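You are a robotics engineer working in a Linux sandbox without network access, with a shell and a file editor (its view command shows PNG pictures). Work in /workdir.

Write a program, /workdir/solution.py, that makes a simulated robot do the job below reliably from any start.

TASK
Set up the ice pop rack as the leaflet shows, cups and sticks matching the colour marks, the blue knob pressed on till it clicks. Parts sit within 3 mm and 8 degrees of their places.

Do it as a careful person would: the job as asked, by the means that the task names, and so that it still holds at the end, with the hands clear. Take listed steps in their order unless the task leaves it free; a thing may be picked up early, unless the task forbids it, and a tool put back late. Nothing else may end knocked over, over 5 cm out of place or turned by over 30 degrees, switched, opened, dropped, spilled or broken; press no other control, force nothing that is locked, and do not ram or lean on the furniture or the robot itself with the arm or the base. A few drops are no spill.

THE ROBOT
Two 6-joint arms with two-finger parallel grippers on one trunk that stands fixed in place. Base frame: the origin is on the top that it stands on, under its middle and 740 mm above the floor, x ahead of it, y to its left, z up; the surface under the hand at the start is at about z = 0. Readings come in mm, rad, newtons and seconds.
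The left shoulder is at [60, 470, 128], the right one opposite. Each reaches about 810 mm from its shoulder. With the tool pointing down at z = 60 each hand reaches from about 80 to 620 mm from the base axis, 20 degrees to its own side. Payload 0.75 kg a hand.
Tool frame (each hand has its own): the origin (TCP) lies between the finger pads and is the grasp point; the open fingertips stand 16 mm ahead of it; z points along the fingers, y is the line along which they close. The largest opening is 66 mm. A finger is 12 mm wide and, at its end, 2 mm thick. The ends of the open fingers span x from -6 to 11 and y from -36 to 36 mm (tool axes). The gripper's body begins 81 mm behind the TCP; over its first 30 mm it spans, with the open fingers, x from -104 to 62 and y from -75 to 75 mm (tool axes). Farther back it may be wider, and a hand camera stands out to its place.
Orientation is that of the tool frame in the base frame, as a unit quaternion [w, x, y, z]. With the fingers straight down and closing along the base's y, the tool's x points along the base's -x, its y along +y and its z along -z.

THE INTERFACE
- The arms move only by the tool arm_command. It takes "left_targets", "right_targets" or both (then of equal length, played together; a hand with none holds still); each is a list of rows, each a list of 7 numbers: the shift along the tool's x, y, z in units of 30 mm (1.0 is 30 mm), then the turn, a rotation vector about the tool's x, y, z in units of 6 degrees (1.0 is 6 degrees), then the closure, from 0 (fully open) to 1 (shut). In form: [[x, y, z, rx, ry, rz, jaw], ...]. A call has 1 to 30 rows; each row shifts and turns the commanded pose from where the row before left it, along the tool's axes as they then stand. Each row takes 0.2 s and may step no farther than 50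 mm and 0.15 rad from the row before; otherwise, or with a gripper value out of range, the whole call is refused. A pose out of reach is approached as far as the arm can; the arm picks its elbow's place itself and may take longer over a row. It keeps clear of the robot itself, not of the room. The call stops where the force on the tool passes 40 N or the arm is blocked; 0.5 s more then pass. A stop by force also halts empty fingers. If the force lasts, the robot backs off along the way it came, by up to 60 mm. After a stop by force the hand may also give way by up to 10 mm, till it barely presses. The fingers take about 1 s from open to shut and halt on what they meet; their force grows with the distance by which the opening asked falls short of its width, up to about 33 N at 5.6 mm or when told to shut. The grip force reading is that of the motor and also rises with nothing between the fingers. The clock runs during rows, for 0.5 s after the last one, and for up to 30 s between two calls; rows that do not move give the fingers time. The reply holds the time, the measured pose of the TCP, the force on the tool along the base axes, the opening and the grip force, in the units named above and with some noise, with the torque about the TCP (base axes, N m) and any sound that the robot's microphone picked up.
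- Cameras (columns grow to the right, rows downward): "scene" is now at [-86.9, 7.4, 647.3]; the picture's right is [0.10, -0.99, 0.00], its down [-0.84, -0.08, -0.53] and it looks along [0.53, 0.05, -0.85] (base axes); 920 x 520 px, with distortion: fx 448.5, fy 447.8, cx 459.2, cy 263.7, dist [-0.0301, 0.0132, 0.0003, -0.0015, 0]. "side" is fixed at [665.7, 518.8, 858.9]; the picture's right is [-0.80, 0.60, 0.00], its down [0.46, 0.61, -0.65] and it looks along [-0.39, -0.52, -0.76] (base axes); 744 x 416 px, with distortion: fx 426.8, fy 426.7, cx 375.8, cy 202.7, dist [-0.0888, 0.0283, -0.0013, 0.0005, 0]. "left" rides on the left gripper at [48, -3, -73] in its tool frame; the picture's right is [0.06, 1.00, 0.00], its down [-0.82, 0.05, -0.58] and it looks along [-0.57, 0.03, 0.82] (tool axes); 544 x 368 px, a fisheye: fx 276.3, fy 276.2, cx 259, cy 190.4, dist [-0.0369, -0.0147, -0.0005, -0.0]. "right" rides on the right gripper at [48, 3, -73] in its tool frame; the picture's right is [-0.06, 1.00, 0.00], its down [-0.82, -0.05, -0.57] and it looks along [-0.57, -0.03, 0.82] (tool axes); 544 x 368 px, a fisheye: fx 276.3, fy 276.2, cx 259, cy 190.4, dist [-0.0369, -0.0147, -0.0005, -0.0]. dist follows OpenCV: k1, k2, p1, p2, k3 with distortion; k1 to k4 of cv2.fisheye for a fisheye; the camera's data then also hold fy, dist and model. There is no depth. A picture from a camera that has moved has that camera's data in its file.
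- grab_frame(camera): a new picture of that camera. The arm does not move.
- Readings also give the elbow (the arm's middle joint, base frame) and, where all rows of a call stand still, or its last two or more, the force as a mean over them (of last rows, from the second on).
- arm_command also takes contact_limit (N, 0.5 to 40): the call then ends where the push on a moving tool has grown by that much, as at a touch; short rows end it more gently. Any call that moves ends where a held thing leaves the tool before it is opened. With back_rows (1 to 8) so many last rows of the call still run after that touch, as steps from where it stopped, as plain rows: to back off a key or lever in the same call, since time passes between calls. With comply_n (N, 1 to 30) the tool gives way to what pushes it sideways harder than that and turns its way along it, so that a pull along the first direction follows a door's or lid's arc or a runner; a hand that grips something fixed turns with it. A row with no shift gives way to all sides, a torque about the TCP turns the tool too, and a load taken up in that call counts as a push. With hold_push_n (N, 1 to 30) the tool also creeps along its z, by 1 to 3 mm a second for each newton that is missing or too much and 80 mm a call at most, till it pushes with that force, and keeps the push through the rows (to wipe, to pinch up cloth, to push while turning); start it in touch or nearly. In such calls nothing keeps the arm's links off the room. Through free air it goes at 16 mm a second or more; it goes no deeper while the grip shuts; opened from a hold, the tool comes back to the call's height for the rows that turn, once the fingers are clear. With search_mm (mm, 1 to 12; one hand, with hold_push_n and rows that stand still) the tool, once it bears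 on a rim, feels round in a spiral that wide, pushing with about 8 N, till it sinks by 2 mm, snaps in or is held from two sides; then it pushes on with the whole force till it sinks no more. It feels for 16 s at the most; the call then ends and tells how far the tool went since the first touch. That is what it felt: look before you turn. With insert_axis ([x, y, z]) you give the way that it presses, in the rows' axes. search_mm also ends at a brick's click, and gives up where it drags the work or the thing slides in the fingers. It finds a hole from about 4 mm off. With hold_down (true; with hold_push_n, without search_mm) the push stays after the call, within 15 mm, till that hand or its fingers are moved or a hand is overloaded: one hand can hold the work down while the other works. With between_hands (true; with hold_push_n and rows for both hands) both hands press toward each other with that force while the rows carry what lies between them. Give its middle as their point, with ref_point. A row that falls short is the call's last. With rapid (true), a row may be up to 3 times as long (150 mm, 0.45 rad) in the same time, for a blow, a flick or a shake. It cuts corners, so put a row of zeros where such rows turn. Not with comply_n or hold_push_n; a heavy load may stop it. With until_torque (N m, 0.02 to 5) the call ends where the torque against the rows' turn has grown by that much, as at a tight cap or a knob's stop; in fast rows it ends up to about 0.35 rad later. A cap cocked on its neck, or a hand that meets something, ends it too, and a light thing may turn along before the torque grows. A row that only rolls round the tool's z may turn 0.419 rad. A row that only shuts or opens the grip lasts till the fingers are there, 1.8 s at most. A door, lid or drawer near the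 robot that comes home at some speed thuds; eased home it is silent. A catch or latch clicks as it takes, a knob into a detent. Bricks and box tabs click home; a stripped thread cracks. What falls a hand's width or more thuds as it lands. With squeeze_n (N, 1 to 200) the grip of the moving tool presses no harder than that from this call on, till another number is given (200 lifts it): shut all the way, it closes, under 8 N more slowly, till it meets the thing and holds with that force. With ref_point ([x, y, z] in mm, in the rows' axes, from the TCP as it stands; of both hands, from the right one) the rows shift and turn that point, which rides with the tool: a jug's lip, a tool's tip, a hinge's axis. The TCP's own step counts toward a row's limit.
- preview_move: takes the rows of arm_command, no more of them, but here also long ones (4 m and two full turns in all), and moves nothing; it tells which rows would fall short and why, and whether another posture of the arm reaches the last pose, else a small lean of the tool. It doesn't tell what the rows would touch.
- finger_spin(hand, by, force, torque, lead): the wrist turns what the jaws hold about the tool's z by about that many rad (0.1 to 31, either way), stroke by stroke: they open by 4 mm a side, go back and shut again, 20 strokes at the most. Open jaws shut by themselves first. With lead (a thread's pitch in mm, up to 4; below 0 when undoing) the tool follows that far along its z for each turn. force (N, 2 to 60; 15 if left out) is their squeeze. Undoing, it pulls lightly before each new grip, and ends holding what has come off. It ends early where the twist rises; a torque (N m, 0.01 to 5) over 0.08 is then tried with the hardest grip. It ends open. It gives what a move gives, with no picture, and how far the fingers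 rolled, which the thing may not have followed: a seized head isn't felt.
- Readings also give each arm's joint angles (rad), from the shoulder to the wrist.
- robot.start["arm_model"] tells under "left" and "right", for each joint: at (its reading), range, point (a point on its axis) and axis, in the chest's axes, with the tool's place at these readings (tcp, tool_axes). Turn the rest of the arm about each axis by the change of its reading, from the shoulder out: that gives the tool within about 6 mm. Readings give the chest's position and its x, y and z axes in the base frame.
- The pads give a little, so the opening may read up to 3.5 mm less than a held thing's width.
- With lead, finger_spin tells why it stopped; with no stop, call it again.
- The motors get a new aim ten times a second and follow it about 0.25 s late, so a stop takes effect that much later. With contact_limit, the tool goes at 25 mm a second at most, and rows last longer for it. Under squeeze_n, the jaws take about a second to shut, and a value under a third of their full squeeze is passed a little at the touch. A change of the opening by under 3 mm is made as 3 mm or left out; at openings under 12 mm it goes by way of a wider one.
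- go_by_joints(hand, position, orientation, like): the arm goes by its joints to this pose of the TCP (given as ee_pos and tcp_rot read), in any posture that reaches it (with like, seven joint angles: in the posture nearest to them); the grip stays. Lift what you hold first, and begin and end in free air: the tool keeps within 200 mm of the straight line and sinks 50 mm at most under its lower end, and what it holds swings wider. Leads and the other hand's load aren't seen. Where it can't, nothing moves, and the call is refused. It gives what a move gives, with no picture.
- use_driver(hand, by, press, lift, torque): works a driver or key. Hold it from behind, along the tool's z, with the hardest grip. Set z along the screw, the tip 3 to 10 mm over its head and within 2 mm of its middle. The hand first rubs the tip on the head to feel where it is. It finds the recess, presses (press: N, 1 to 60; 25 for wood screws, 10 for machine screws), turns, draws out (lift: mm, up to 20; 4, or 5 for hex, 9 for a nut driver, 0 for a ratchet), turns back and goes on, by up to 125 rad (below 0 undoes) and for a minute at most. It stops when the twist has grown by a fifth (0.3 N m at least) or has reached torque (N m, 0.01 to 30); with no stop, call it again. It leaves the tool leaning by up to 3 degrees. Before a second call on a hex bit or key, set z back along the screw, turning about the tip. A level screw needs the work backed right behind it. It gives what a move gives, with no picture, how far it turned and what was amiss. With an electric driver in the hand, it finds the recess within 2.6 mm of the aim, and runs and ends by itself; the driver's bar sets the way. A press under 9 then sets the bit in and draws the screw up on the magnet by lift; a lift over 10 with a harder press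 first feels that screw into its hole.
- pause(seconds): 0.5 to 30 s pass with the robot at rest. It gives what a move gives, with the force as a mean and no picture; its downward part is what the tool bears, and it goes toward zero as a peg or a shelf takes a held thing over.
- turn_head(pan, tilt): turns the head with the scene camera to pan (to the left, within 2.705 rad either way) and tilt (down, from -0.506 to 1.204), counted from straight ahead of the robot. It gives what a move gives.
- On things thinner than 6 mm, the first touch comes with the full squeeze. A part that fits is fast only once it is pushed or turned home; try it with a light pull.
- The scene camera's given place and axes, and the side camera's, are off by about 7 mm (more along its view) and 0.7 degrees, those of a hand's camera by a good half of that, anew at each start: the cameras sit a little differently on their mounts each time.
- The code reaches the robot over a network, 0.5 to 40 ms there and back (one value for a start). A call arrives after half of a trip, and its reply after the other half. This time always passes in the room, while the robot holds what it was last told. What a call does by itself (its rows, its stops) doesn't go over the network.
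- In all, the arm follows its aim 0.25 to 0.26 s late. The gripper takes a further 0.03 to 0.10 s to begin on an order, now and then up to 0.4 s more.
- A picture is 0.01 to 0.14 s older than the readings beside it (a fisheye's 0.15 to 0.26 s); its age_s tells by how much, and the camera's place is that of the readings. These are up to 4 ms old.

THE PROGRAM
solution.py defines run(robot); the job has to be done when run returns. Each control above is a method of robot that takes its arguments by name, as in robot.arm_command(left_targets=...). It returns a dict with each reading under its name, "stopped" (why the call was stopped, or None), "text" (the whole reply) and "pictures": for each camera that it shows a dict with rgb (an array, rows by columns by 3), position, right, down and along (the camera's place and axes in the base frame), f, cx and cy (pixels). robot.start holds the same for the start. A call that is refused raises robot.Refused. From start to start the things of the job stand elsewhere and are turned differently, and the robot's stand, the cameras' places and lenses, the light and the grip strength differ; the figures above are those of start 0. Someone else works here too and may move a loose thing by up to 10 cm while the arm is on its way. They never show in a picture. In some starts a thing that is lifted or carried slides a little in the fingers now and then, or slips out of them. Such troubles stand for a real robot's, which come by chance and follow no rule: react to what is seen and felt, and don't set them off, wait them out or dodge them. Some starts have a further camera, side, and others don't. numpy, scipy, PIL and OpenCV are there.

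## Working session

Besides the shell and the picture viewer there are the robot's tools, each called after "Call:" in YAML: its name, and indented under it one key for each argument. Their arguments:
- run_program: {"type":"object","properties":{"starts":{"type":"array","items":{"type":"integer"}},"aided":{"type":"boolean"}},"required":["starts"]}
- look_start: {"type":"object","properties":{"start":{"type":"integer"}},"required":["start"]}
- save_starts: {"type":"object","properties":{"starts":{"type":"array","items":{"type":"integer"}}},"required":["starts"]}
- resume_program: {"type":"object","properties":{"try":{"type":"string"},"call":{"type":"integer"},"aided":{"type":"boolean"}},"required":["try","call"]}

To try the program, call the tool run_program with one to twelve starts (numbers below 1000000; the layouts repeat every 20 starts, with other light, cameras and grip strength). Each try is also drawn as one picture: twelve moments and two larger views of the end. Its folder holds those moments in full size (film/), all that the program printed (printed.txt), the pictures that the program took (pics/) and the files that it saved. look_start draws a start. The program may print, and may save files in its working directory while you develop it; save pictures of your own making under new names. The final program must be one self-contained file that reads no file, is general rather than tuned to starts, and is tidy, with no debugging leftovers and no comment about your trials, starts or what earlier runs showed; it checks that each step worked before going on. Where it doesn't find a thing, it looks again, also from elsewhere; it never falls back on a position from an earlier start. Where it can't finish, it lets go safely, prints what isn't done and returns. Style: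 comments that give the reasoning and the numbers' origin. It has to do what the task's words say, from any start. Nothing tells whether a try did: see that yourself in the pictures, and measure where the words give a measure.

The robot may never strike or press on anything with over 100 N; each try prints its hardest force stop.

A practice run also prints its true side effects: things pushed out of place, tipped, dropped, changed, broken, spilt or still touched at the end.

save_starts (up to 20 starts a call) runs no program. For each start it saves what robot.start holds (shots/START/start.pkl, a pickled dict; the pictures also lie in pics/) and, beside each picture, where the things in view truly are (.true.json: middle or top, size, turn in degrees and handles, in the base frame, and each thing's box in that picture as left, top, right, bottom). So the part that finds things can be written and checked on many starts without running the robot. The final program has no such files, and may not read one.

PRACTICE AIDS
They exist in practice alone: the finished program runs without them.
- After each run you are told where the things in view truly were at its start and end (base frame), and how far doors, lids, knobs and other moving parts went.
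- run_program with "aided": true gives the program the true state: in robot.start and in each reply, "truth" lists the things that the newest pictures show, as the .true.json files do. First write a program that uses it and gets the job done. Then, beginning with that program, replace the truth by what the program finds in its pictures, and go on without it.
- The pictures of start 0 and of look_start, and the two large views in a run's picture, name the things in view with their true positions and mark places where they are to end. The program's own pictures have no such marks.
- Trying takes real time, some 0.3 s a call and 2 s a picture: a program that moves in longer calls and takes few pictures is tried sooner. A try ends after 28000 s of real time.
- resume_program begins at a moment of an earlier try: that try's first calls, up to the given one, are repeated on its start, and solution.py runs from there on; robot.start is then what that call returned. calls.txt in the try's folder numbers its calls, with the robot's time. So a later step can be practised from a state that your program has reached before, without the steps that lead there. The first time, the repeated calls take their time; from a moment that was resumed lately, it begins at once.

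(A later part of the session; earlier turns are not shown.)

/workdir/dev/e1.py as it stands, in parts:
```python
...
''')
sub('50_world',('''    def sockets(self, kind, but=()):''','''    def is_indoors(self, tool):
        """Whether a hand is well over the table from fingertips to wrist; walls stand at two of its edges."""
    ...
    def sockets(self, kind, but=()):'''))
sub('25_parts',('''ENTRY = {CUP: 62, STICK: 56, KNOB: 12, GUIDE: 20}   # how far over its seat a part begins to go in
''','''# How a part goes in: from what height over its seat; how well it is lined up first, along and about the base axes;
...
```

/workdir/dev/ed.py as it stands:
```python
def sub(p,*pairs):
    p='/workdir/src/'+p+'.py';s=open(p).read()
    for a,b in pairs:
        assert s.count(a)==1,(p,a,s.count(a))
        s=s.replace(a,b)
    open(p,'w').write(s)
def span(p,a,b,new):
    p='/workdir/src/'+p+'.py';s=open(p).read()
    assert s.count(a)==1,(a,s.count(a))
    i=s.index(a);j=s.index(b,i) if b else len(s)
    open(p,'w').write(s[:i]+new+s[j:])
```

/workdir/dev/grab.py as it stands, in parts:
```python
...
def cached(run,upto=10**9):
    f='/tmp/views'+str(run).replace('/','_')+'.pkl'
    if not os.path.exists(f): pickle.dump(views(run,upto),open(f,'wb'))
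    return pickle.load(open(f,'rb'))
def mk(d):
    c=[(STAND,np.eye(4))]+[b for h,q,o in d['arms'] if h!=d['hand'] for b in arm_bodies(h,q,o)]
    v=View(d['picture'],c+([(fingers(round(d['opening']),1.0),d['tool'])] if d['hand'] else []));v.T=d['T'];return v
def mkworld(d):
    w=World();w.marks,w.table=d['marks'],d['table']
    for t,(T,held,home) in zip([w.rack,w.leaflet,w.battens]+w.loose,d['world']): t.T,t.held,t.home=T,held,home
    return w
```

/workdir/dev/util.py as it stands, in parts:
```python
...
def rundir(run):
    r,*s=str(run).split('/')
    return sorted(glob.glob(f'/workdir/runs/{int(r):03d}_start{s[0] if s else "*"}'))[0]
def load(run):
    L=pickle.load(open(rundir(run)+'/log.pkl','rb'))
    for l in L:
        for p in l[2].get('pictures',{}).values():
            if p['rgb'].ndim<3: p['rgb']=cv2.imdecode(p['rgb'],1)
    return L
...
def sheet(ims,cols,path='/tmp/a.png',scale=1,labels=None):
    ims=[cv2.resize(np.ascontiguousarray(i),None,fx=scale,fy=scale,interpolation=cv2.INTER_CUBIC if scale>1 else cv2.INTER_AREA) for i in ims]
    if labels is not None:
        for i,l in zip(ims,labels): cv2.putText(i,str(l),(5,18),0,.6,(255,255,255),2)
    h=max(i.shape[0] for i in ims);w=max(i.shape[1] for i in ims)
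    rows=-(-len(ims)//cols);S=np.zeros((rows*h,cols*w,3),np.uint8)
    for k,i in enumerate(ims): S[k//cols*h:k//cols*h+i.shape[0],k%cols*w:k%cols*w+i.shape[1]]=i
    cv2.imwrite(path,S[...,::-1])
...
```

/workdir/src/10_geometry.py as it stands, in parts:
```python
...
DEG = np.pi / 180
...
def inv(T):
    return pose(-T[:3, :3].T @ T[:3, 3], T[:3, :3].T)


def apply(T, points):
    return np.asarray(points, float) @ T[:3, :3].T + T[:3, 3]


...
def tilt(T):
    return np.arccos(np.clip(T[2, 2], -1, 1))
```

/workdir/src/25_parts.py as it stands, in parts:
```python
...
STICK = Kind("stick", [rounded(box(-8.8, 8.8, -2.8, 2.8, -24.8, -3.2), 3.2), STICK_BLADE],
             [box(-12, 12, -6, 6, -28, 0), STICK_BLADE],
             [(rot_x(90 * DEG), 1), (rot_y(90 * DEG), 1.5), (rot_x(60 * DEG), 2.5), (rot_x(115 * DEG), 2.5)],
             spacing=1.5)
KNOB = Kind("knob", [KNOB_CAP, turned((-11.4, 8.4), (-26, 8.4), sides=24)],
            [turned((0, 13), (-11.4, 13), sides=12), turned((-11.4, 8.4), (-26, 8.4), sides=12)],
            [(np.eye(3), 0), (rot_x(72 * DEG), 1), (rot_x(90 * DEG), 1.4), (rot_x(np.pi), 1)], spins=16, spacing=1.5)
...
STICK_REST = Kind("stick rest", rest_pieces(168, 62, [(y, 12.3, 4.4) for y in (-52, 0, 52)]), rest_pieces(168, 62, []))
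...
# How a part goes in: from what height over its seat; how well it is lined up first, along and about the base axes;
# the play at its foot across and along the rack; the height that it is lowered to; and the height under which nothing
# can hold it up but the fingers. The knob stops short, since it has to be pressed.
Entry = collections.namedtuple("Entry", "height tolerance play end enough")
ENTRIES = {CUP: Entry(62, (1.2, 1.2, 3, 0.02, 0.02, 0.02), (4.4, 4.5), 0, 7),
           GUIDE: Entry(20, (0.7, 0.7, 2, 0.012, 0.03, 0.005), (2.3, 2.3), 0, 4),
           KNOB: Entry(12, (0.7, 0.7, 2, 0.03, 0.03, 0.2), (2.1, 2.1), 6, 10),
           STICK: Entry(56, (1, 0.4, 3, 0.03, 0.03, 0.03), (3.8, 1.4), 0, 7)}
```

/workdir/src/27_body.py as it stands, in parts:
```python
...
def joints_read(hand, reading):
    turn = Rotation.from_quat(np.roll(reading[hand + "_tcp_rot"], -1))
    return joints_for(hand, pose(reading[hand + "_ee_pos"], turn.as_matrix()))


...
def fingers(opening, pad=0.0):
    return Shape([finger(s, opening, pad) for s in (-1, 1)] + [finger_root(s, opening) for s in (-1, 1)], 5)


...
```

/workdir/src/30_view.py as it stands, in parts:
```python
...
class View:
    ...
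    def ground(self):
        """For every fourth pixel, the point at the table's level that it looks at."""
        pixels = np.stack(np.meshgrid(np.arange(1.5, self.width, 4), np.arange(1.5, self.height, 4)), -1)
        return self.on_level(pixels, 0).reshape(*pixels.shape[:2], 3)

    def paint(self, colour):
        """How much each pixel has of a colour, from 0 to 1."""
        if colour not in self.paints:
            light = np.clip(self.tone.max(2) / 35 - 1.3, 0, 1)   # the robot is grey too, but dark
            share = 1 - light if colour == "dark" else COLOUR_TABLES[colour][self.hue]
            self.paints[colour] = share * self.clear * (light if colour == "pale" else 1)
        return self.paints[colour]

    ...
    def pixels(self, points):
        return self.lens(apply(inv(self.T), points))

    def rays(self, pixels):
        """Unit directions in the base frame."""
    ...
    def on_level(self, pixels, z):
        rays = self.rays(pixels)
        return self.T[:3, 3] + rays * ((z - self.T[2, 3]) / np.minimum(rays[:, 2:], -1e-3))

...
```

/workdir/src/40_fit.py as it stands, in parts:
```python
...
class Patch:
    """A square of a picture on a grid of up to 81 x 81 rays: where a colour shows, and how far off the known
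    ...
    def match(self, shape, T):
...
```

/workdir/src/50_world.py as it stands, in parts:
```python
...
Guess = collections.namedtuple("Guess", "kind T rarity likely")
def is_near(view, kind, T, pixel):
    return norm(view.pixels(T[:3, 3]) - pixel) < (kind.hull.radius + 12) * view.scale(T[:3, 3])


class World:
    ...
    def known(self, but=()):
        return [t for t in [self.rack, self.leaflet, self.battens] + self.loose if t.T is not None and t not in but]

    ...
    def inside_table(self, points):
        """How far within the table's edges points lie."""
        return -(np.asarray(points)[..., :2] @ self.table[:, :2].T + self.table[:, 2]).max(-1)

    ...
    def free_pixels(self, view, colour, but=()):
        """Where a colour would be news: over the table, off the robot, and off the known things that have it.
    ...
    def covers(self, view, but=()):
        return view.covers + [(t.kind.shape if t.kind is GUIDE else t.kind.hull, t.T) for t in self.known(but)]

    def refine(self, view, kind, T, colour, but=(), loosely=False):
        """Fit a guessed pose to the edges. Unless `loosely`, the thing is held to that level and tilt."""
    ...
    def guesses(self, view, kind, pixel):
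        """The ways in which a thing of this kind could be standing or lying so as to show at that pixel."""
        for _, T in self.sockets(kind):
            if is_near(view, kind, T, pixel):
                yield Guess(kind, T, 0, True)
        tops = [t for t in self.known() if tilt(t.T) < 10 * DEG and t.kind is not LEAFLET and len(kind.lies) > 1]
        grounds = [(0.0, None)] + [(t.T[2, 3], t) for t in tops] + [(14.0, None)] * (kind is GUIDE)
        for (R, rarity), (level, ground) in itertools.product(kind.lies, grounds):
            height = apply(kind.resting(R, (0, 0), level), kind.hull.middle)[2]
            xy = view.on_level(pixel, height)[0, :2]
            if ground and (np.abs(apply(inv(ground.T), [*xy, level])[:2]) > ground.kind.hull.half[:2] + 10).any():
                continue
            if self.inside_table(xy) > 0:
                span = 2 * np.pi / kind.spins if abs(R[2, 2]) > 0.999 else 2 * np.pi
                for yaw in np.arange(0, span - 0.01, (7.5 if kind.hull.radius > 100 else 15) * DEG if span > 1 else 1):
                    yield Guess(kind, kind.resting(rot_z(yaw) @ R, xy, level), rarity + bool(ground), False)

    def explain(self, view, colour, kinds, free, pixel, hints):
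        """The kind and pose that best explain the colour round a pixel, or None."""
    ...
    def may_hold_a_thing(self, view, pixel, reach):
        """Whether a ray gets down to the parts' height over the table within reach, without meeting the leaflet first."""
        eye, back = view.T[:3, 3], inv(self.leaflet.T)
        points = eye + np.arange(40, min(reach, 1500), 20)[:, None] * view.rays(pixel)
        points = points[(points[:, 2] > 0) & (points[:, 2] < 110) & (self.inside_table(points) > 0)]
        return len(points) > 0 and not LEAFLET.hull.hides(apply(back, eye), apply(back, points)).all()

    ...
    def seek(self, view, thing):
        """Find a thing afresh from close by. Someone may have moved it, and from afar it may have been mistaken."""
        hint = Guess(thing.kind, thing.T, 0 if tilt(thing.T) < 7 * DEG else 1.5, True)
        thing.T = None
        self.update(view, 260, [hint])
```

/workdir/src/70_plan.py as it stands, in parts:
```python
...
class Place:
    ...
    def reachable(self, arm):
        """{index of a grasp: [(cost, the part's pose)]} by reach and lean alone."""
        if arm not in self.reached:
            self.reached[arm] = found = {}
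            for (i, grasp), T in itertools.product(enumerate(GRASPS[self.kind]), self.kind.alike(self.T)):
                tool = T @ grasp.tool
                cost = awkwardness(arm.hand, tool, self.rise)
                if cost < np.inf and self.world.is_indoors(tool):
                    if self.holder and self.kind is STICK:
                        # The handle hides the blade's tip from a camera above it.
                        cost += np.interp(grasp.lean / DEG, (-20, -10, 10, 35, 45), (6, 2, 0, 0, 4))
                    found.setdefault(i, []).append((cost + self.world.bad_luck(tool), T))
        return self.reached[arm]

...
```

View /workdir/runs/017_start21/film.png

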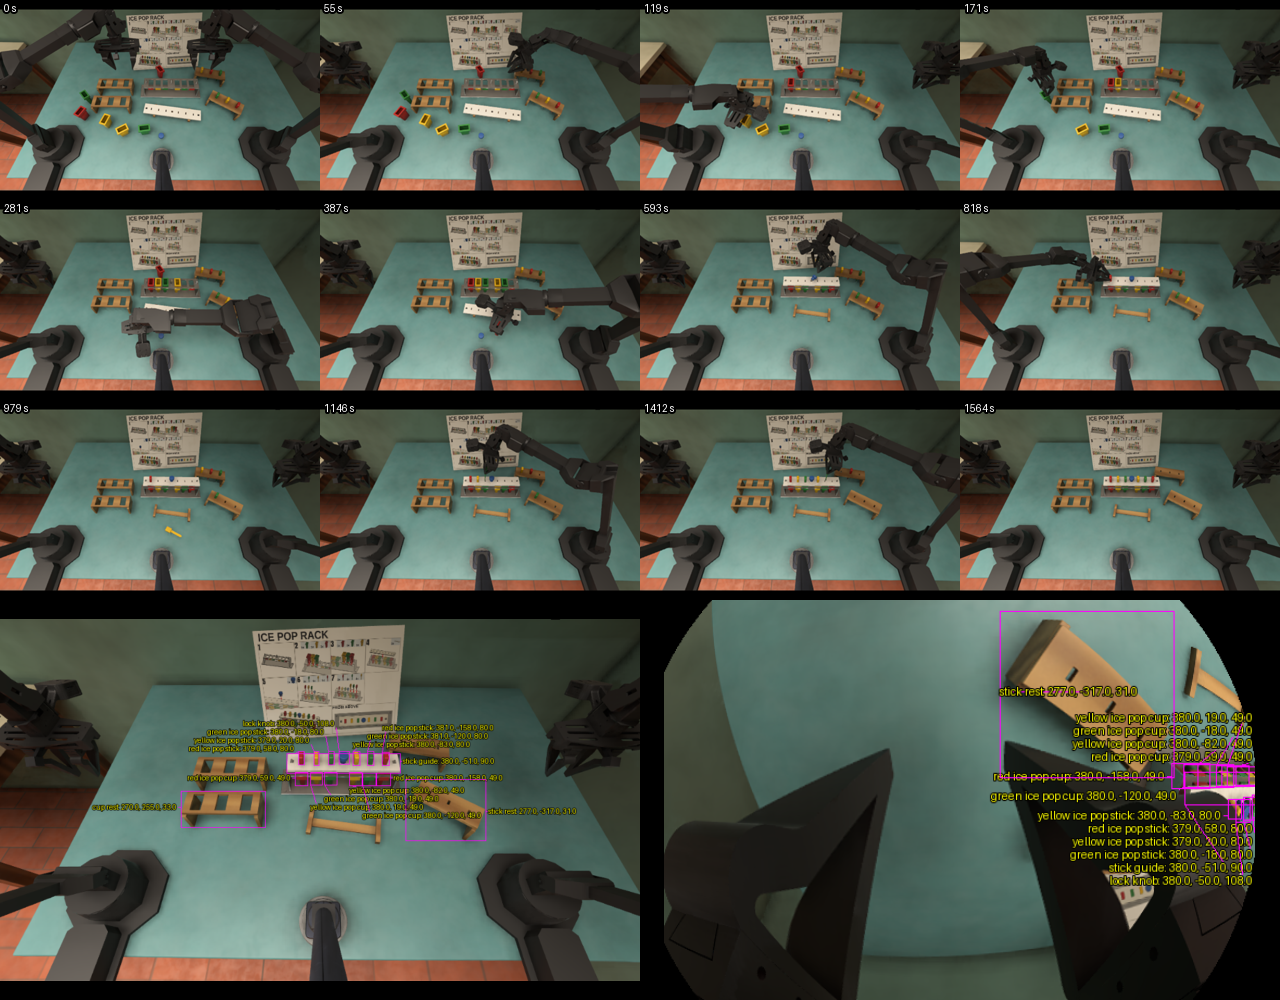

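```bash
cd /workdir; awk -F'[][ ]' '$2>=41 && $2<=84' runs/017_start21/notes.txt | cut -c1-170 | grep -v "feel"; echo; awk -F'[][ ]' '$2>=467 && $2<=482' runs/017_start21/notes.txt | cut -c1-170; cat dev/sh.py; ls runs/017_start21 | egrep "v0(0[3-8].|13.|14.|23.|24.|4[67].)"
```

```text
[41 540s] width 24.20 [-0.11  0.43 -0.02 -0.08 -0.26  0.15]
[45 550s] grip [-2.42 -0.18  7.56 -0.09  0.   -0.06] 0.59 0.62
[45 550s] holder [ 0.12  0.68  2.15  0.48 -0.01 -0.24] 0.89 [0.35 0.17 0.55]
[45 550s] aside [0. 0.]
[50 554s] grip [-0.12 -0.1   0.14 -0.33  0.   -0.31] 0.53 0.54
[50 554s] holder [-0.27  1.2   2.7   0.59 -0.01 -0.09] 0.88 [0.37 0.22 0.6 ]
[50 554s] error [-0.25  0.74  0.2  -0.3   0.79 -0.15]
[53 558s] dipped [-0.66 -0.7   6.73] [1.1, 0.8, 3.9]
[53 558s] down [-0.66 -0.7   6.73] [1.1, 0.8, 3.9]
[53 558s] down [-0.66 -0.7   6.73] [1.1, 0.8, 3.9]
[54 559s] press 8 [387.06 -63.9  132.46] [-12.8, -7.2, 10.3] [0.42, 0.03, -0.12] [  2.11  16.19  -2.52 -25.07  -0.85   2.47]
[55 560s] press 12 [387.17 -63.81 132.37] [-13.2, -9.1, 14.0] [0.46, 0.12, -0.31] [  2.13  24.05   2.65 -41.41  -4.48  -1.05]
[56 560s] press 16 [387.96 -64.31 131.66] [7.7, 5.0, 25.1] [0.27, 0.47, 0.12] [  2.83  33.6    5.17 -53.77  -4.15   0.6 ]
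[57 561s] press 20 [394.76 -72.8  116.4 ] [7.7, 1.1, 21.8] [-0.04, 0.24, 0.24] [ 13.65  28.38   1.84 -29.38   3.92  -0.61]
[58 562s] press 24 [394.65 -72.7  116.3 ] [-7.6, -8.6, 20.6] [0.5, 0.12, -0.28] [ 12.83  38.52   4.28 -43.59   3.13   1.05]
[59 563s] press 28 [394.65 -72.7  116.19] [-6.9, -7.7, 26.1] [0.58, 0.24, -0.21] [ 12.44  49.29   5.37 -58.43   3.43   1.13]
[60 563s] press 32 [394.64 -72.61 116.16] [-3.4, -2.8, 31.6] [0.53, 0.29, -0.21] [ 10.46  59.81   9.84 -68.     2.51   0.64]
[61 564s] press 36 [394.15 -73.32 115.37] [2.0, -1.0, 37.3] [0.52, 0.42, -0.09] [  9.43  68.14  14.37 -78.14  -3.53   1.99]
[71 577s] press 8 [384.7  -61.88 127.43] [-6.9, -4.6, 10.6] [0.14, -0.01, -0.09] [ -0.84  13.13   2.92 -22.99  -1.63  -9.79]
[72 578s] press 12 [384.8  -61.89 127.33] [-1.7, -1.8, 18.8] [0.15, 0.1, -0.12] [ -1.28  22.8    6.28 -36.85  -3.02  -8.15]
[73 579s] press 16 [384.69 -61.88 127.21] [9.4, 6.3, 25.4] [0.02, 0.49, 0.17] [ -2.17  34.79   6.09 -50.05  -1.24  -8.06]
[74 579s] press 20 [384.6  -61.99 127.22] [-0.2, 1.6, 28.0] [0.19, 0.19, -0.08] [ -2.16  42.45  12.06 -65.63  -7.    -7.83]
[75 580s] press 24 [384.4  -62.1  127.11] [-4.3, -0.2, 32.1] [0.31, 0.03, -0.34] [ -3.43  53.03  14.96 -77.08  -8.48  -7.64]
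[76 581s] press 28 [384.2  -62.3  127.01] [0.4, 4.3, 37.9] [0.36, 0.13, -0.32] [ -3.47  62.6   17.46 -92.47 -11.4   -3.6 ]
[77 582s] press 32 [383.99 -62.31 126.78] [-13.8, -4.2, 37.3] [0.4, 0.02, -0.3] [ -6.05  73.83  21.15 -99.72 -11.76  -1.75]
[78 582s] stop stopped in row 1 (right hand): the force on the tool passed its limit at 48 N (the readings are from after the stop); the commanded pose is now the measure
[81 585s] holder [-0.62  0.94  2.83  0.33 -0.07 -0.09] 0.93 [0.5  0.24 0.66]
[81 585s] share 0.10
[81 585s] CHECK FAILED
[81 585s] ===== the knob [388.34 -65.93 105.65] 0 [('right', 26, 10, 0.2)]
[84 594s] hover [387.06 -65.42 107.61] tilt 66
[84 594s] seen off by [ -4.05   9.86  -6.79 -62.67 -20.55  12.82]
[84 594s] ===== the knob [387.06 -65.42 107.61] 0 [('right', 26, 30, 1.3)]

[467 1317s] width 22.90 [-3.69 -1.72 -1.13 -0.13  0.74 -0.18]
[471 1331s] grip [ 0.79 -0.08 -1.16  0.36  0.37  0.86] 0.60 0.60
[471 1331s] LAY FAILED
[473 1340s] stop stopped in row 5 (right hand): the force on the tool passed its limit at 42 N (the readings are from after the stop); the commanded pose is now the measu
[475 1342s] stop stopped in row 4 (right hand): the force on the tool passed its limit at 41 N (the readings are from after the stop); the commanded pose is now the measu
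[477 1344s] stop stopped in row 5 (right hand): the force on the tool passed its limit at 41 N (the readings are from after the stop); the commanded pose is now the measu
[480 1348s] grip [  4.04   0.02  -4.04  -0.61 -12.21  -1.03] 0.23 0.58
[480 1348s] holder [ 0.64 -0.37 -0.26 -0.59  0.17 -0.36] 0.74 [0.39 0.42 0.5 ]
[480 1348s] aside [0. 0.]
# python dev/sh.py RUN/START from to [cols scale]  -> /tmp/a.png with the overlays of those calls
import sys;from util import *
a,b=map(int,sys.argv[2:4]);cols=int(sys.argv[4]) if len(sys.argv)>4 else 3;sc=float(sys.argv[5]) if len(sys.argv)>5 else 1.5/cols
fs=[f for f in sorted(glob.glob(rundir(sys.argv[1])+'/v*.jpg')) if a<=int(f.split('/')[-1][1:5])<=b]
sheet([cv2.resize(cv2.imread(f)[...,::-1],(1088,736)) for f in fs],cols,scale=sc,labels=[f.split('/')[-1] for f in fs])
v0031_hover.jpg
v0034_hover.jpg
v0036_near.jpg
v0045_aim.jpg
v0050_aim.jpg
v0081_check.jpg
v0084_hover.jpg
v0086_hover.jpg
v0088_near.jpg
v0137_hover.jpg
v0140_survey.jpg
v0142_hover.jpg
v0144_near.jpg
v0236_hover.jpg
v0238_survey.jpg
v0241_hover.jpg
v0244_survey.jpg
v0246_hover.jpg
v0248_near.jpg
v0460_hover.jpg
v0462_near.jpg
```

```bash
cd /workdir/dev; python - <<'E'
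from util import *
d=rundir('17/21')
fs=['v0034_hover','v0036_near','v0045_aim','v0050_aim','v0081_check','v0137_hover','v0236_hover','v0241_hover','v0480_aim']
sheet([cv2.resize(cv2.imread(f'{d}/{f}.jpg')[...,::-1],(1088,736)) for f in fs],3,scale=0.55,labels=fs)
E
```

```text
(no output)
```

View /tmp/a.png

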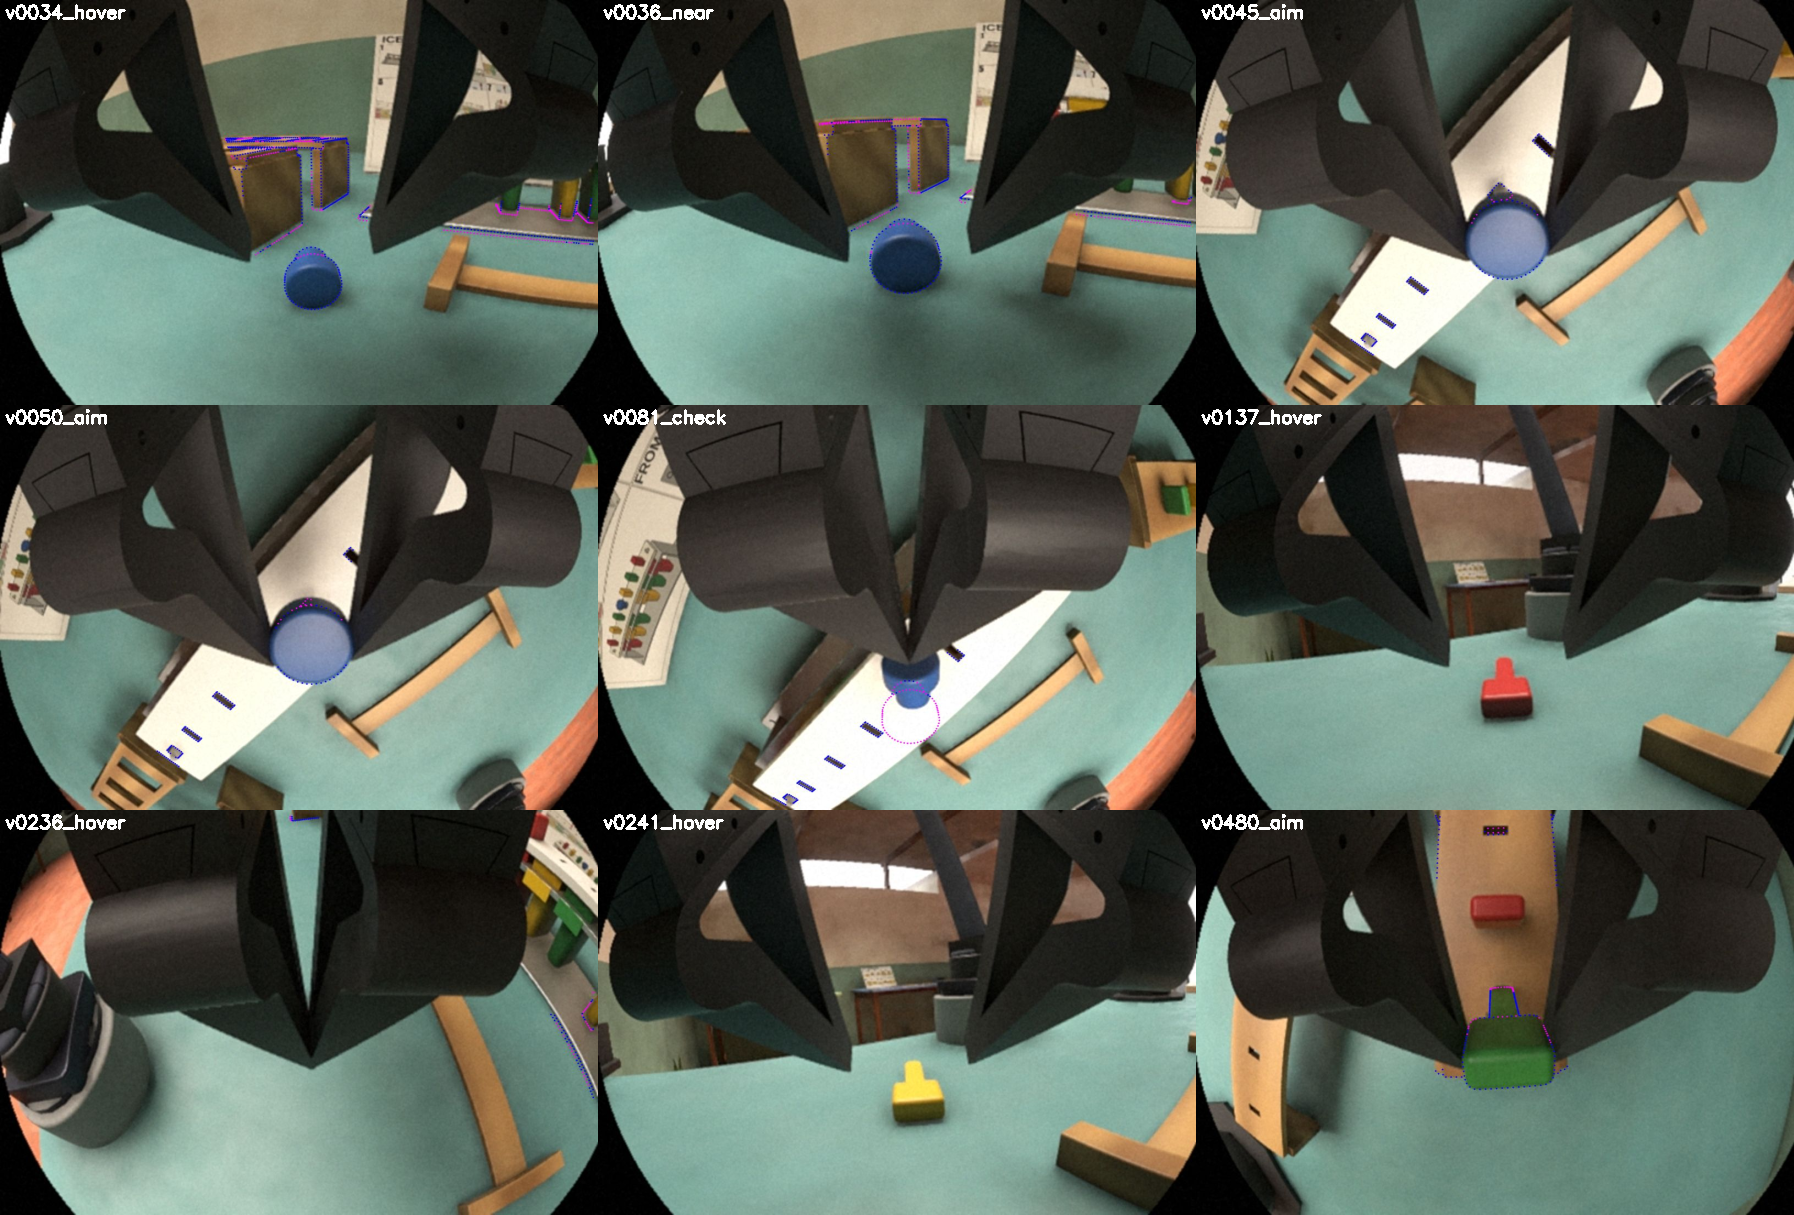

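```bash
cd /workdir/dev; cat grab.py replay.py t_hover.py util.py
```

```text
# cached(run) -> {call: dict(picture, T, covers..., world things)} replayed with that run's own solution.py
from replay import *
import lib
def views(run,upto=10**9):
    src=open(rundir(run)+'/solution.py').read()
    G={'__name__':'sol'};exec(src,G);G['_D']['dir']=None;D=G['_D'];G['note']=lambda *a:None
    V={};ol=G['Job'].look
    def look(s,arm=None):
        v=ol(s,arm);w=s.world
        V[D['n']]=dict(picture=v.picture,T=v.T,rack=w.rack.T,hand=arm and arm.hand,tool=arm and arm.tool,opening=arm and arm.opening,grip=arm.grip if arm and arm.load else None,
           load=arm and arm.load and (arm.load.kind.name,arm.load.colour),truth=D['truth'],marks=w.marks,table=w.table,caller=sys._getframe(1).f_code.co_name,
           arms=[(a.hand,a.q,a.opening) for a in s.arms],handled=None if getattr(s,'handled',None) is None else w.loose.index(s.handled),
           world=[(t.T,t.held,bool(t.home)) for t in [w.rack,w.leaflet,w.battens]+w.loose]);return v
    G['Job'].look=look
    job=G['Job'](G['dev_begin'](Replay(run,upto)))
    try: job.work()
    except (End,G['Unfinished']): pass
    return V
import sys
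def cached(run,upto=10**9):
    f='/tmp/views'+str(run).replace('/','_')+'.pkl'
    if not os.path.exists(f): pickle.dump(views(run,upto),open(f,'wb'))
    return pickle.load(open(f,'rb'))
def mk(d):
    c=[(STAND,np.eye(4))]+[b for h,q,o in d['arms'] if h!=d['hand'] for b in arm_bodies(h,q,o)]
    v=View(d['picture'],c+([(fingers(round(d['opening']),1.0),d['tool'])] if d['hand'] else []));v.T=d['T'];return v
def mkworld(d):
    w=World();w.marks,w.table=d['marks'],d['table']
    for t,(T,held,home) in zip([w.rack,w.leaflet,w.battens]+w.loose,d['world']): t.T,t.held,t.home=T,held,home
    return w
from lib import *
from lib import _D
class End(BaseException): pass
class Replay:
    class Refused(Exception): pass
    def __init__(s,run,upto=10**9):
        s.L=load(run);s.start=s.L[0][2];s.i=0;s.upto=upto
    def __getattr__(s,n):
        def f(**k):
            s.i+=1
            if s.i>=len(s.L) or s.i>s.upto: raise End('end')
            m,kk,r,_=s.L[s.i]
            if m!=n: raise End(f'differs at {s.i}: {n} vs {m}')
            if 'refused' in r: raise s.Refused(r['refused'])
            return r
        return f
def replay(run,upto=10**9,dir=None):
    _D['dir']=dir
    job=Job(dev_begin(Replay(run,upto)))
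    try: job.work()
    except (End,Unfinished) as e: print('ENDED',repr(e))
    return job
# python t_hover.py RUN/START ... : redo each hover search offline and compare with the truth
from grab import *
import time
def truth_of(d,thing):
    tr=[t for t in d['truth'] or [] if t['name'].endswith(thing.kind.name) and (thing.kind not in (CUP,STICK) or t['name'].startswith(thing.colour))]
    return tr
if __name__=='__main__':
  for run in sys.argv[1:]:
    V=cached(run);keys=sorted(V);prev=None
    for n in keys:
        d=V[n]
        first=d['caller']=='take' and not (prev is not None and V[prev]['caller']=='take' and n-prev==2);prev=n
        if not first: continue
        v=mk(d);w=mkworld(d);thing=w.loose[d['handled']];old=thing.middle;t0=time.time()
        w.seek(v,thing)
        if thing.T is None: print(run,n,thing,'LOST');continue
        tr=min(truth_of(d,thing),key=lambda t:norm(thing.middle-t['centre']),default=None)
        print(run,n,thing,thing.middle,f'tilt {tilt(thing.T)/DEG:.0f}',*([thing.middle-tr['centre'],tr['tilt']] if tr else []),f'{time.time()-t0:.1f}s',[str(t) for t in w.loose if t.T is None])
import pickle,cv2,numpy as np,glob,json
def rundir(run):
    r,*s=str(run).split('/')
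    return sorted(glob.glob(f'/workdir/runs/{int(r):03d}_start{s[0] if s else "*"}'))[0]
def load(run):
    L=pickle.load(open(rundir(run)+'/log.pkl','rb'))
    for l in L:
        for p in l[2].get('pictures',{}).values():
            if p['rgb'].ndim<3: p['rgb']=cv2.imdecode(p['rgb'],1)
    return L
def shots(log):
    out=[];last=log[0][2]
    for i,(n,k,r,note) in enumerate(log):
        if 'left_ee_pos' in r: last=r
        if n=='grab_frame': out.append((k['camera'],r['pictures'][k['camera']],last,r.get('truth'),i))
    return out
def sheet(ims,cols,path='/tmp/a.png',scale=1,labels=None):
    ims=[cv2.resize(np.ascontiguousarray(i),None,fx=scale,fy=scale,interpolation=cv2.INTER_CUBIC if scale>1 else cv2.INTER_AREA) for i in ims]
    if labels is not None:
        for i,l in zip(ims,labels): cv2.putText(i,str(l),(5,18),0,.6,(255,255,255),2)
    h=max(i.shape[0] for i in ims);w=max(i.shape[1] for i in ims)
    rows=-(-len(ims)//cols);S=np.zeros((rows*h,cols*w,3),np.uint8)
    for k,i in enumerate(ims): S[k//cols*h:k//cols*h+i.shape[0],k%cols*w:k%cols*w+i.shape[1]]=i
    cv2.imwrite(path,S[...,::-1])
def plots(panels,cols,path='/tmp/a.png',size=(700,170)):
    """panels: list of (title,[(x,y),...])"""
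    ims=[];C=[(0,0,200),(220,0,0),(0,150,0),(200,120,0)]
    for title,ss in panels:
        im=np.full((size[1],size[0],3),255,np.uint8);X=np.concatenate([s[0] for s in ss]);Y=np.concatenate([s[1] for s in ss])
        x0,x1=X.min(),X.max();y0,y1=np.percentile(Y,[.5,99.5])
        for (x,y),c in zip(ss,C*3):
            for a,b in zip(x,y): cv2.circle(im,(int(10+(a-x0)/(x1-x0+1e-9)*(size[0]-20)),int(size[1]-8-(b-y0)/(y1-y0+1e-9)*(size[1]-16))),1,c,-1)
        cv2.putText(im,f'{title} x {x0:.0f}..{x1:.0f} y {y0:.1f}..{y1:.1f}',(5,12),0,.45,(0,0,0),1);im[-1]=im[:,-1]=0;ims.append(im)
    sheet(ims,cols,path)
```

```bash
cd /workdir/dev; cat > /tmp/t.py <<'E'
from grab import *
V=cached('17/21');print(len(V),max(V))
for n in (137,241):
    d=V[n];v=mk(d);w=mkworld(d);t=w.loose[d['handled']];T0=t.T
    px=v.pixels(t.middle);print(n,t,t.middle,px,'table',w.inside_table(t.middle),'cam',v.T[:3,3])
    t.T=None
    free=w.free_pixels(v,t.colour);news=(v.paint(t.colour)>.5)&free
    print('paint',(v.paint(t.colour)>.5)[int(px[1])-40:int(px[1])+40,int(px[0])-40:int(px[0])+40].sum(),'news',news.sum(),'may',w.may_hold_a_thing(v,px,260))
    g=w.explain(v,t.colour,[STICK],free,px,[Guess(STICK,T0,1.5,True)]);print(g and (g.T[:3,3],tilt(g.T)/DEG))
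    patch=Patch(v,t.colour,free,px,80,w.covers(v))
    for lo in (0,1):
        T,sh=w.refine(v,STICK,T0,t.colour,loosely=lo);print(lo,T[:3,3]-T0[:3,3],tilt(T)/DEG,sh,patch.match(STICK.hull,T))
ims=[]
for n in (22,31,34,36,45,50):
    d=V[n];v=mk(d);c=v.pixels(apply(d['tool']@d['grip'],[0,0,-8])) if d['grip'] is not None else v.pixels(np.array([206,98,12]))
    x,y=c.astype(int);ims.append(v.rgb[y-60:y+60,x-60:x+60][::-1,::-1])
sheet(ims,3,scale=4)
E
PYTHONPATH=. timeout 580 python /tmp/t.py
```

```text
Traceback (most recent call last):
  File "/tmp/t.py", line 1, in <module>
    from grab import *
  File "/workdir/dev/grab.py", line 2, in <module>
    from replay import *
  File "/workdir/dev/replay.py", line 1, in <module>
    from lib import *
  File "/workdir/dev/lib.py", line 3, in <module>
    for _f in sorted(_g.glob('/workdir/src/*.py')): exec(compile(open(_f).read(),_f,'exec'))
                                                    ~~~~^^^^^^^^^^^^^^^^^^^^^^^^^^^^^^^^^^^^
  File "/workdir/src/00_head.py", line 7, in <module>
    import cv2
ModuleNotFoundError: No module named 'cv2'
```

```bash
cd /workdir/dev; cat > py <<'E'
#!/bin/bash
# runs a script with dev/ on the path
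cd /workdir/dev; PYTHONPATH=/workdir/dev:$PYTHONPATH exec python "$@"
E
chmod +x py; timeout 580 ./py /tmp/t.py
```

```text
99 616
137 the red stick [  89.93 -139.68    7.47] [262.11 119.5 ] table 164.00610079101466 cam [ 235.02 -223.27   66.9 ]
paint 1803 news 1803 may True
(array([ 125.62, -160.43,    6.97]), np.float64(89.86876873036651))
0 [-0.94  0.28 -0.46] 90.02281798948638 0.786032665241604 Match(whole=np.float64(2104.0), shown=np.float64(2104.0), gain=np.float64(1431.8212890625), quality=np.float64(0.9459926301128753))
1 [-0.73  0.17 -0.3 ] 89.86876873036651 0.7891919401105365 Match(whole=np.float64(2096.0), shown=np.float64(2096.0), gain=np.float64(1414.1925048828125), quality=np.float64(0.94573202088931))
241 the yellow stick [  84.43 -139.48    6.  ] [259.11 118.5 ] table 158.50227446568186 cam [ 229.51 -220.68   65.84]
paint 1764 news 1951 may True
(array([ 121.82, -157.25,    6.74]), np.float64(90.35334087729582))
0 [0.72 2.5  0.9 ] 90.26246198156451 0.7901704857912903 Match(whole=np.float64(2148.0), shown=np.float64(2148.0), gain=np.float64(1136.5657958984375), quality=np.float64(0.8649299854891963))
1 [0.63 2.55 0.83] 90.35334087729582 0.7898520707680116 Match(whole=np.float64(2152.0), shown=np.float64(2152.0), gain=np.float64(1132.6934814453125), quality=np.float64(0.8670336089982773))
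```

```bash
cd /workdir/dev; cat > /tmp/t2.py <<'E'
from grab import *
V=cached('17/21')
oe=World.explain
def ex(s,view,colour,kinds,free,pixel,hints):
    g=oe(s,view,colour,kinds,free,pixel,hints);print(' explain',colour,[k.name for k in kinds],pixel,g and (g.kind.name,g.T[:3,3],tilt(g.T)/DEG),[is_near(view,h.kind,h.T,pixel) for h in hints]);return g
World.explain=ex
for n in (137,241):
    d=V[n];v=mk(d);w=mkworld(d);t=w.loose[d['handled']];T0=t.T
    w.seek(v,t);print(n,t.T,[str(t) for t in w.loose if t.T is None])
E
./py /tmp/t2.py
```

```text
 explain red ['stick'] [262.01 106.79] None [np.True_]
137 None ['the red stick']
 explain yellow ['stick'] [254.13 108.26] None [np.True_]
241 None ['the yellow stick']
```

View /tmp/a.png

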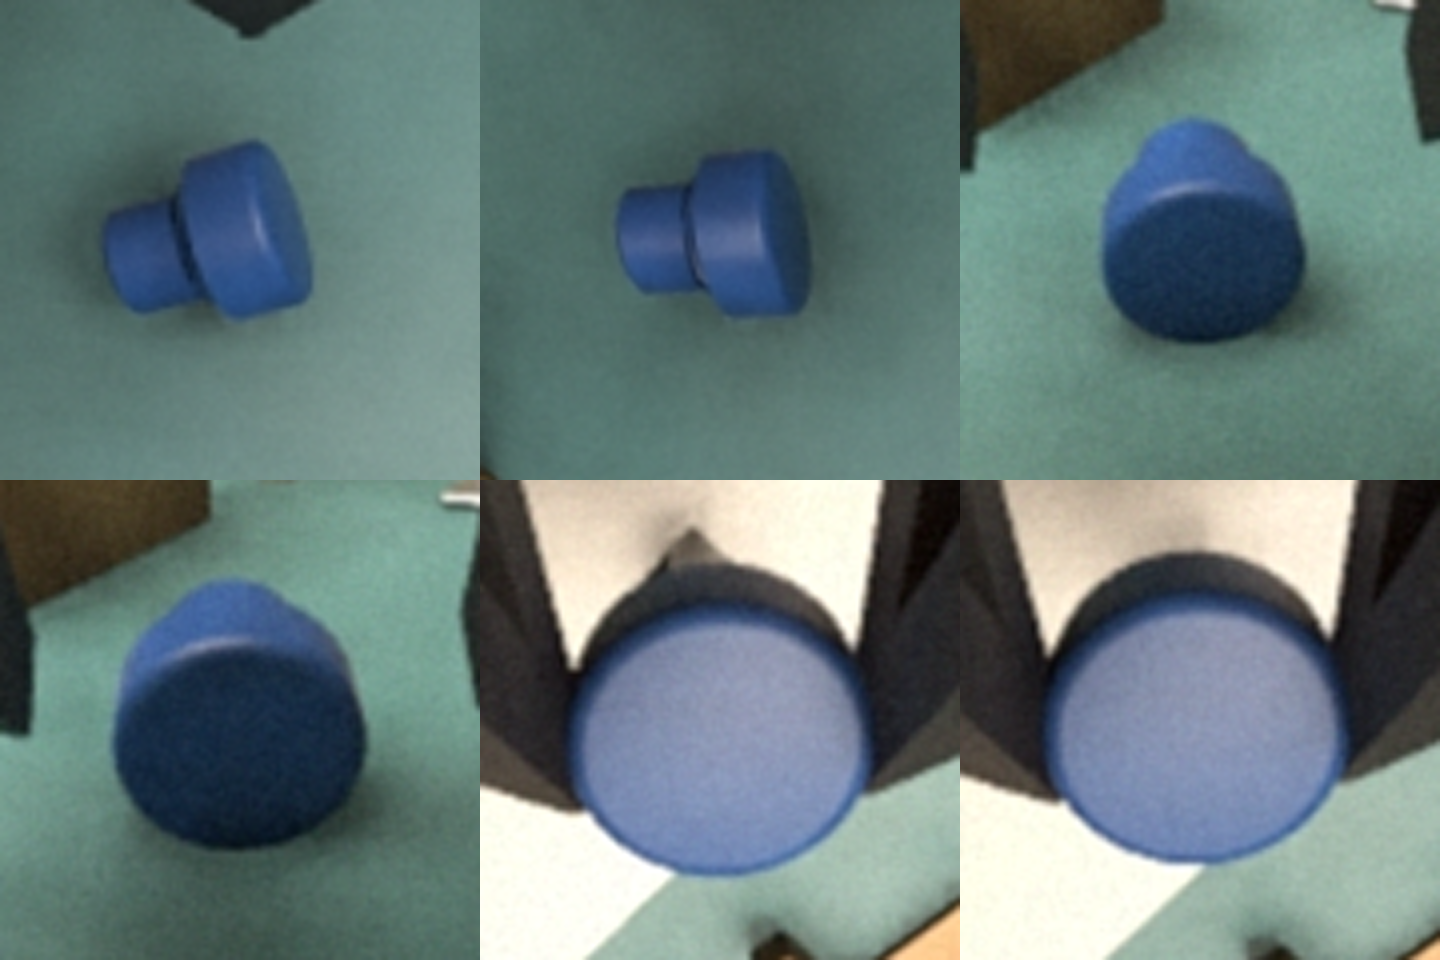

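```bash
cd /workdir/dev; cat > /tmp/t2.py <<'E'
from grab import *
V=cached('17/21')
orf=World.refine
def rf(s,view,kind,T,colour,but=(),loosely=False):
    r=orf(s,view,kind,T,colour,but,loosely);print('  refine',kind.name,T[:3,3],round(tilt(T)/DEG),'->',r[0][:3,3],round(r[1],2));return r
World.refine=rf
oi=Patch.__init__
def pi(s,view,colour,free,centre,half,covers):
    oi(s,view,colour,free,centre,half,covers);print('  patch',colour,centre,half,s.step,s.paint.sum()*s.step**2)
Patch.__init__=pi
for n in (137,):
    d=V[n];v=mk(d);w=mkworld(d);t=w.loose[d['handled']];T0=t.T
    w.seek(v,t);print(n,t.T,[str(t) for t in w.loose if t.T is None])
    print([(g.T[:3,3],g.rarity) for g in w.guesses(v,STICK,np.array([262.,106.8]))][::20])
E
./py /tmp/t2.py
```

```text
  patch red [262.01 106.79] 532.9674423116454 13.324186057791135 1592.212096522744
  refine stick [ 126.35 -160.6     7.27] 90 -> [ 125.62 -160.43    6.97] 0.79
  refine stick [ 112.64 -146.75    5.44] 115 -> [ 138.49 -164.45   16.61] 0.22
  refine stick [-91.57 -77.48  42.65] 60 -> [-90.63 -77.74  46.03] 0.07
  refine stick [  8566.49   5408.47 -15044.62] 60 -> [  8566.49   5408.47 -15044.62] 0.0
  refine stick [  7209.52   7061.99 -16855.05] 115 -> [  7209.52   7061.99 -16855.05] 0.0
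  refine stick [ 126.35 -160.6     7.27] 90 -> [ 125.62 -160.43    6.97] 0.79
137 None ['the red stick']
[(array([ 105.5, -191.1,    6. ]), 1), (array([  69.12, -170.1 ,    6.  ]), 1), (array([  97.26, -192.78,   12.  ]), 1.5), (array([ 138.78, -131.79,   42.65]), 2.5), (array([ 305.13, -227.2 ,  106.05]), 3.5), (array([ 175.02, -189.07,    5.44]), 2.5), (array([ 276.9 , -285.33,   68.84]), 3.5), (array([ 243.94, -266.3 ,   68.84]), 3.5)]
```

```bash
cd /workdir/dev; cat > /tmp/e.py <<'E'
from ed import *
sub('50_world',
("""            xy = view.on_level(pixel, height)[0, :2]
            if ground and (np.abs(apply(inv(ground.T), [*xy, level])[:2]) > ground.kind.hull.half[:2] + 10).any():
                continue
            if self.inside_table(xy) > 0:
""","""            point = view.on_level(pixel, height)[0]
            xy, ahead = point[:2], (point - view.T[:3, 3]) @ view.rays(pixel)[0]
            if ground and (np.abs(apply(inv(ground.T), point)[:2]) > ground.kind.hull.half[:2] + 10).any():
                continue
            if ahead > 70 and self.inside_table(xy) > 0:
"""))
sub('25_parts',
("""# the play at its foot across and along the rack; the height that it is lowered to; and the height under which nothing
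# can hold it up but the fingers. The knob stops short, since it has to be pressed.
Entry = collections.namedtuple("Entry", "height tolerance play end enough")
""","""# the play at its foot across and along the rack; the height that it is lowered to; and the height under which nothing
# can hold it up but the fingers. The knob stops short, since it has to be pressed.
Entry = collections.namedtuple("Entry", "height tolerance play end enough")
"""),
("""           STICK: Entry(56, (1, 0.4, 3, 0.03, 0.03, 0.03), (3.8, 1.4), 0, 7)}
""","""           STICK: Entry(56, (1, 0.4, 3, 0.03, 0.03, 0.03), (3.8, 1.4), 0, 7)}
# Leans of the hand in degrees, and what they cost there. From straight behind a part the hand camera sees neither
# a stick's tip nor a knob's stem, and a knob pressed from far aside tips over.
LEAN_COSTS = {STICK: ((-20, -10, 10, 35, 45), (6, 2, 0, 0, 4)), KNOB: ((-30, -10, 0, 25, 40), (9, 0.5, 0, 0, 7))}
"""))
sub('70_plan',
("""                    if self.holder and self.kind is STICK:
                        # The handle hides the blade's tip from a camera above it.
                        cost += np.interp(grasp.lean / DEG, (-20, -10, 10, 35, 45), (6, 2, 0, 0, 4))
""","""                    if self.holder and self.kind in LEAN_COSTS:
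                        cost += np.interp(grasp.lean / DEG, *LEAN_COSTS[self.kind])
"""))
E
./py /tmp/e.py; ./py /tmp/t2.py | tail -4 | cut -c1-200; grep -h "===== the knob" ../runs/01[46]_*/notes.txt | cut -c1-120;  cat > /tmp/t3.py <<'E'
from grab import *
L=load('17/21')
for n in range(469,480):
    m,k,r,_=L[n]
    if 'right_ee_pos' in r: print(n,m,len(k.get('right_targets',[])),r['right_ee_pos'],r['right_contact_force'],r['right_torque'],joints_read('right',r),r['right_width'])
    else: print(n,m)
V=cached('17/21');d=V[471];w=mkworld(d);print([(str(t),t.middle) for t in w.known() if t.kind in(STICK,STICK_REST)],d['grip'])
E
./py /tmp/t3.py
```

```text
 [  -0.87    0.     -0.5  -160.43]
 [  -0.01   -1.      0.      6.97]
 [   0.      0.      0.      1.  ]] []
[(array([ 105.5, -191.1,    6. ]), 1), (array([  69.12, -170.1 ,    6.  ]), 1), (array([  97.26, -192.78,   12.  ]), 1.5), (array([ 138.78, -131.79,   42.65]), 2.5), (array([ 175.02, -151.  ,    5.44]
[267 422s] ===== the knob [ 489.51 -110.74   12.91] 0 [('right', 26, 10, 0.2)]
[245 358s] ===== the knob [109.43 -57.99  14.08] 0 [('left', 26, 0, 0.0)]
[252 387s] ===== the knob [324.53 -34.16  14.07] 0 [('left', 26, 10, 0.2)]
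[271 409s] ===== the knob [ 167.72 -213.83   13.32] 0 [('right', 26, 20, 0.8)]
[299 474s] ===== the knob [505.37  11.45  12.8 ] 0 [('left', 26, 30, 1.2)]
[413 652s] ===== the knob [ 434.47 -410.03   12.94] 0 [('right', 26, 10, 0.1)]
[374 620s] ===== the knob [ 415.78 -162.24   12.79] 0 [('right', 26, 20, 0.5)]
[272 411s] ===== the knob [118.58 -80.37  15.45] 0 [('right', 26, 10, 0.1)]
[240 364s] ===== the knob [ 491.64 -467.8    13.33] 0 [('right', 26, 10, 0.1)]
[252 419s] ===== the knob [ 400.75 -129.85   13.03] 0 [('right', 26, -10, 0.2)]
[278 461s] ===== the knob [109.32   0.05  14.34] 0 [('right', 26, 10, 0.0)]
[252 428s] ===== the knob [ 417.09 -162.36   13.  ] 0 [('right', 26, 20, 0.5)]
[236 382s] ===== the knob [413.4  -47.88  12.55] 0 [('right', 26, 20, 0.4)]
[246 408s] ===== the knob [ 562.26 -378.54   13.  ] 0 [('right', 26, 10, 0.1)]
[231 372s] ===== the knob [ 491.39 -467.58   13.  ] 0 [('right', 26, 10, 0.1)]
[263 432s] ===== the knob [120.2  -51.26  15.27] 0 [('right', 26, 10, 0.1)]
[270 445s] ===== the knob [ 141.27 -117.76   13.  ] 0 [('right', 26, 10, 0.1)]
[242 392s] ===== the knob [ 101.44 -196.02   13.  ] 0 [('right', 26, 10, 0.1)]
[260 412s] ===== the knob [ 200.24 -227.8    15.6 ] 0 [('right', 26, 0, 0.0)]
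[225 358s] ===== the knob [ 167.09 -241.98   13.  ] 0 [('right', 26, 20, 0.5)]
[248 391s] ===== the knob [137.72 -93.86  13.  ] 0 [('left', 26, 10, 0.0)]
[251 402s] ===== the knob [ 167.72 -213.44   13.  ] 0 [('right', 26, 20, 0.8)]
469 arm_command 30 [220.3, -162.9, 154.5] [-8.9, -10.3, -4.5] [0.19, -0.24, -0.15] [ 0.84  0.02  1.86  0.45  1.37 -0.33] 22.9
470 arm_command 25 [117.1, -116.6, 41.9] [1.5, 3.0, 4.5] [-0.2, 0.26, 0.03] [ 1.16  0.59  1.58  0.46  1.68 -2.58] 22.9
471 grab_frame
472 arm_command 30 [254.9, -353.4, 192.2] [0.3, 2.1, 4.5] [-0.1, 0.3, -0.1] [ 0.72 -0.03  1.87 -0.22  1.93 -0.28] 22.9
473 arm_command 6 [252.3, -356.3, 134.3] [-5.5, -4.8, -3.8] [0.18, -0.26, 0.09] [ 0.72  0.03  2.01 -0.22  1.74 -0.23] 22.9
474 go_by_joints 0 [252.4, -356.1, 134.6] [-0.3, 0.0, 4.3] [-0.11, 0.07, -0.01] [ 0.72  0.03  2.01 -0.22  1.74 -0.23] 22.9
475 arm_command 5 [251.1, -357.4, 130.5] [-5.8, -5.4, -3.6] [0.17, -0.2, 0.06] [ 0.73  0.04  2.02 -0.23  1.73 -0.22] 22.9
476 go_by_joints 0 [251.1, -357.4, 130.5] [-1.1, 0.3, 5.4] [-0.16, 0.06, 0.03] [ 0.73  0.04  2.02 -0.23  1.73 -0.22] 22.9
477 arm_command 5 [250.9, -357.9, 129.6] [-2.5, -4.2, -0.6] [0.26, -0.1, 0.02] [ 0.74  0.04  2.02 -0.23  1.73 -0.21] 22.9
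478 go_by_joints 0 [250.9, -357.9, 129.6] [0.5, -0.8, 5.7] [-0.01, 0.05, -0.03] [ 0.74  0.04  2.02 -0.23  1.73 -0.21] 22.9
479 arm_command 15 [459.7, -318.8, 129.6] [9.2, 7.8, 22.6] [-0.08, 0.63, -0.22] [ 0.59  0.55  1.26 -0.53  1.8  -0.77] 22.9
[('the stick rest', array([ 268.78, -322.52,   31.62])), ('the stick rest', array([ 462.77, -283.68,   33.2 ])), ('the red stick', array([378.13,  54.26,  80.  ])), ('the yellow stick', array([377.82,  16.26,  80.  ])), ('the green stick', array([377.51, -21.74,  80.  ])), ('the red stick', array([ 462.56, -283.35,   48.93])), ('the yellow stick', array([376.98, -85.74,  80.  ]))] [[ 0.    0.76  0.65  9.68]
 [ 1.    0.    0.    0.  ]
 [ 0.    0.65 -0.76  0.36]
 [ 0.    0.    0.    1.  ]]
```

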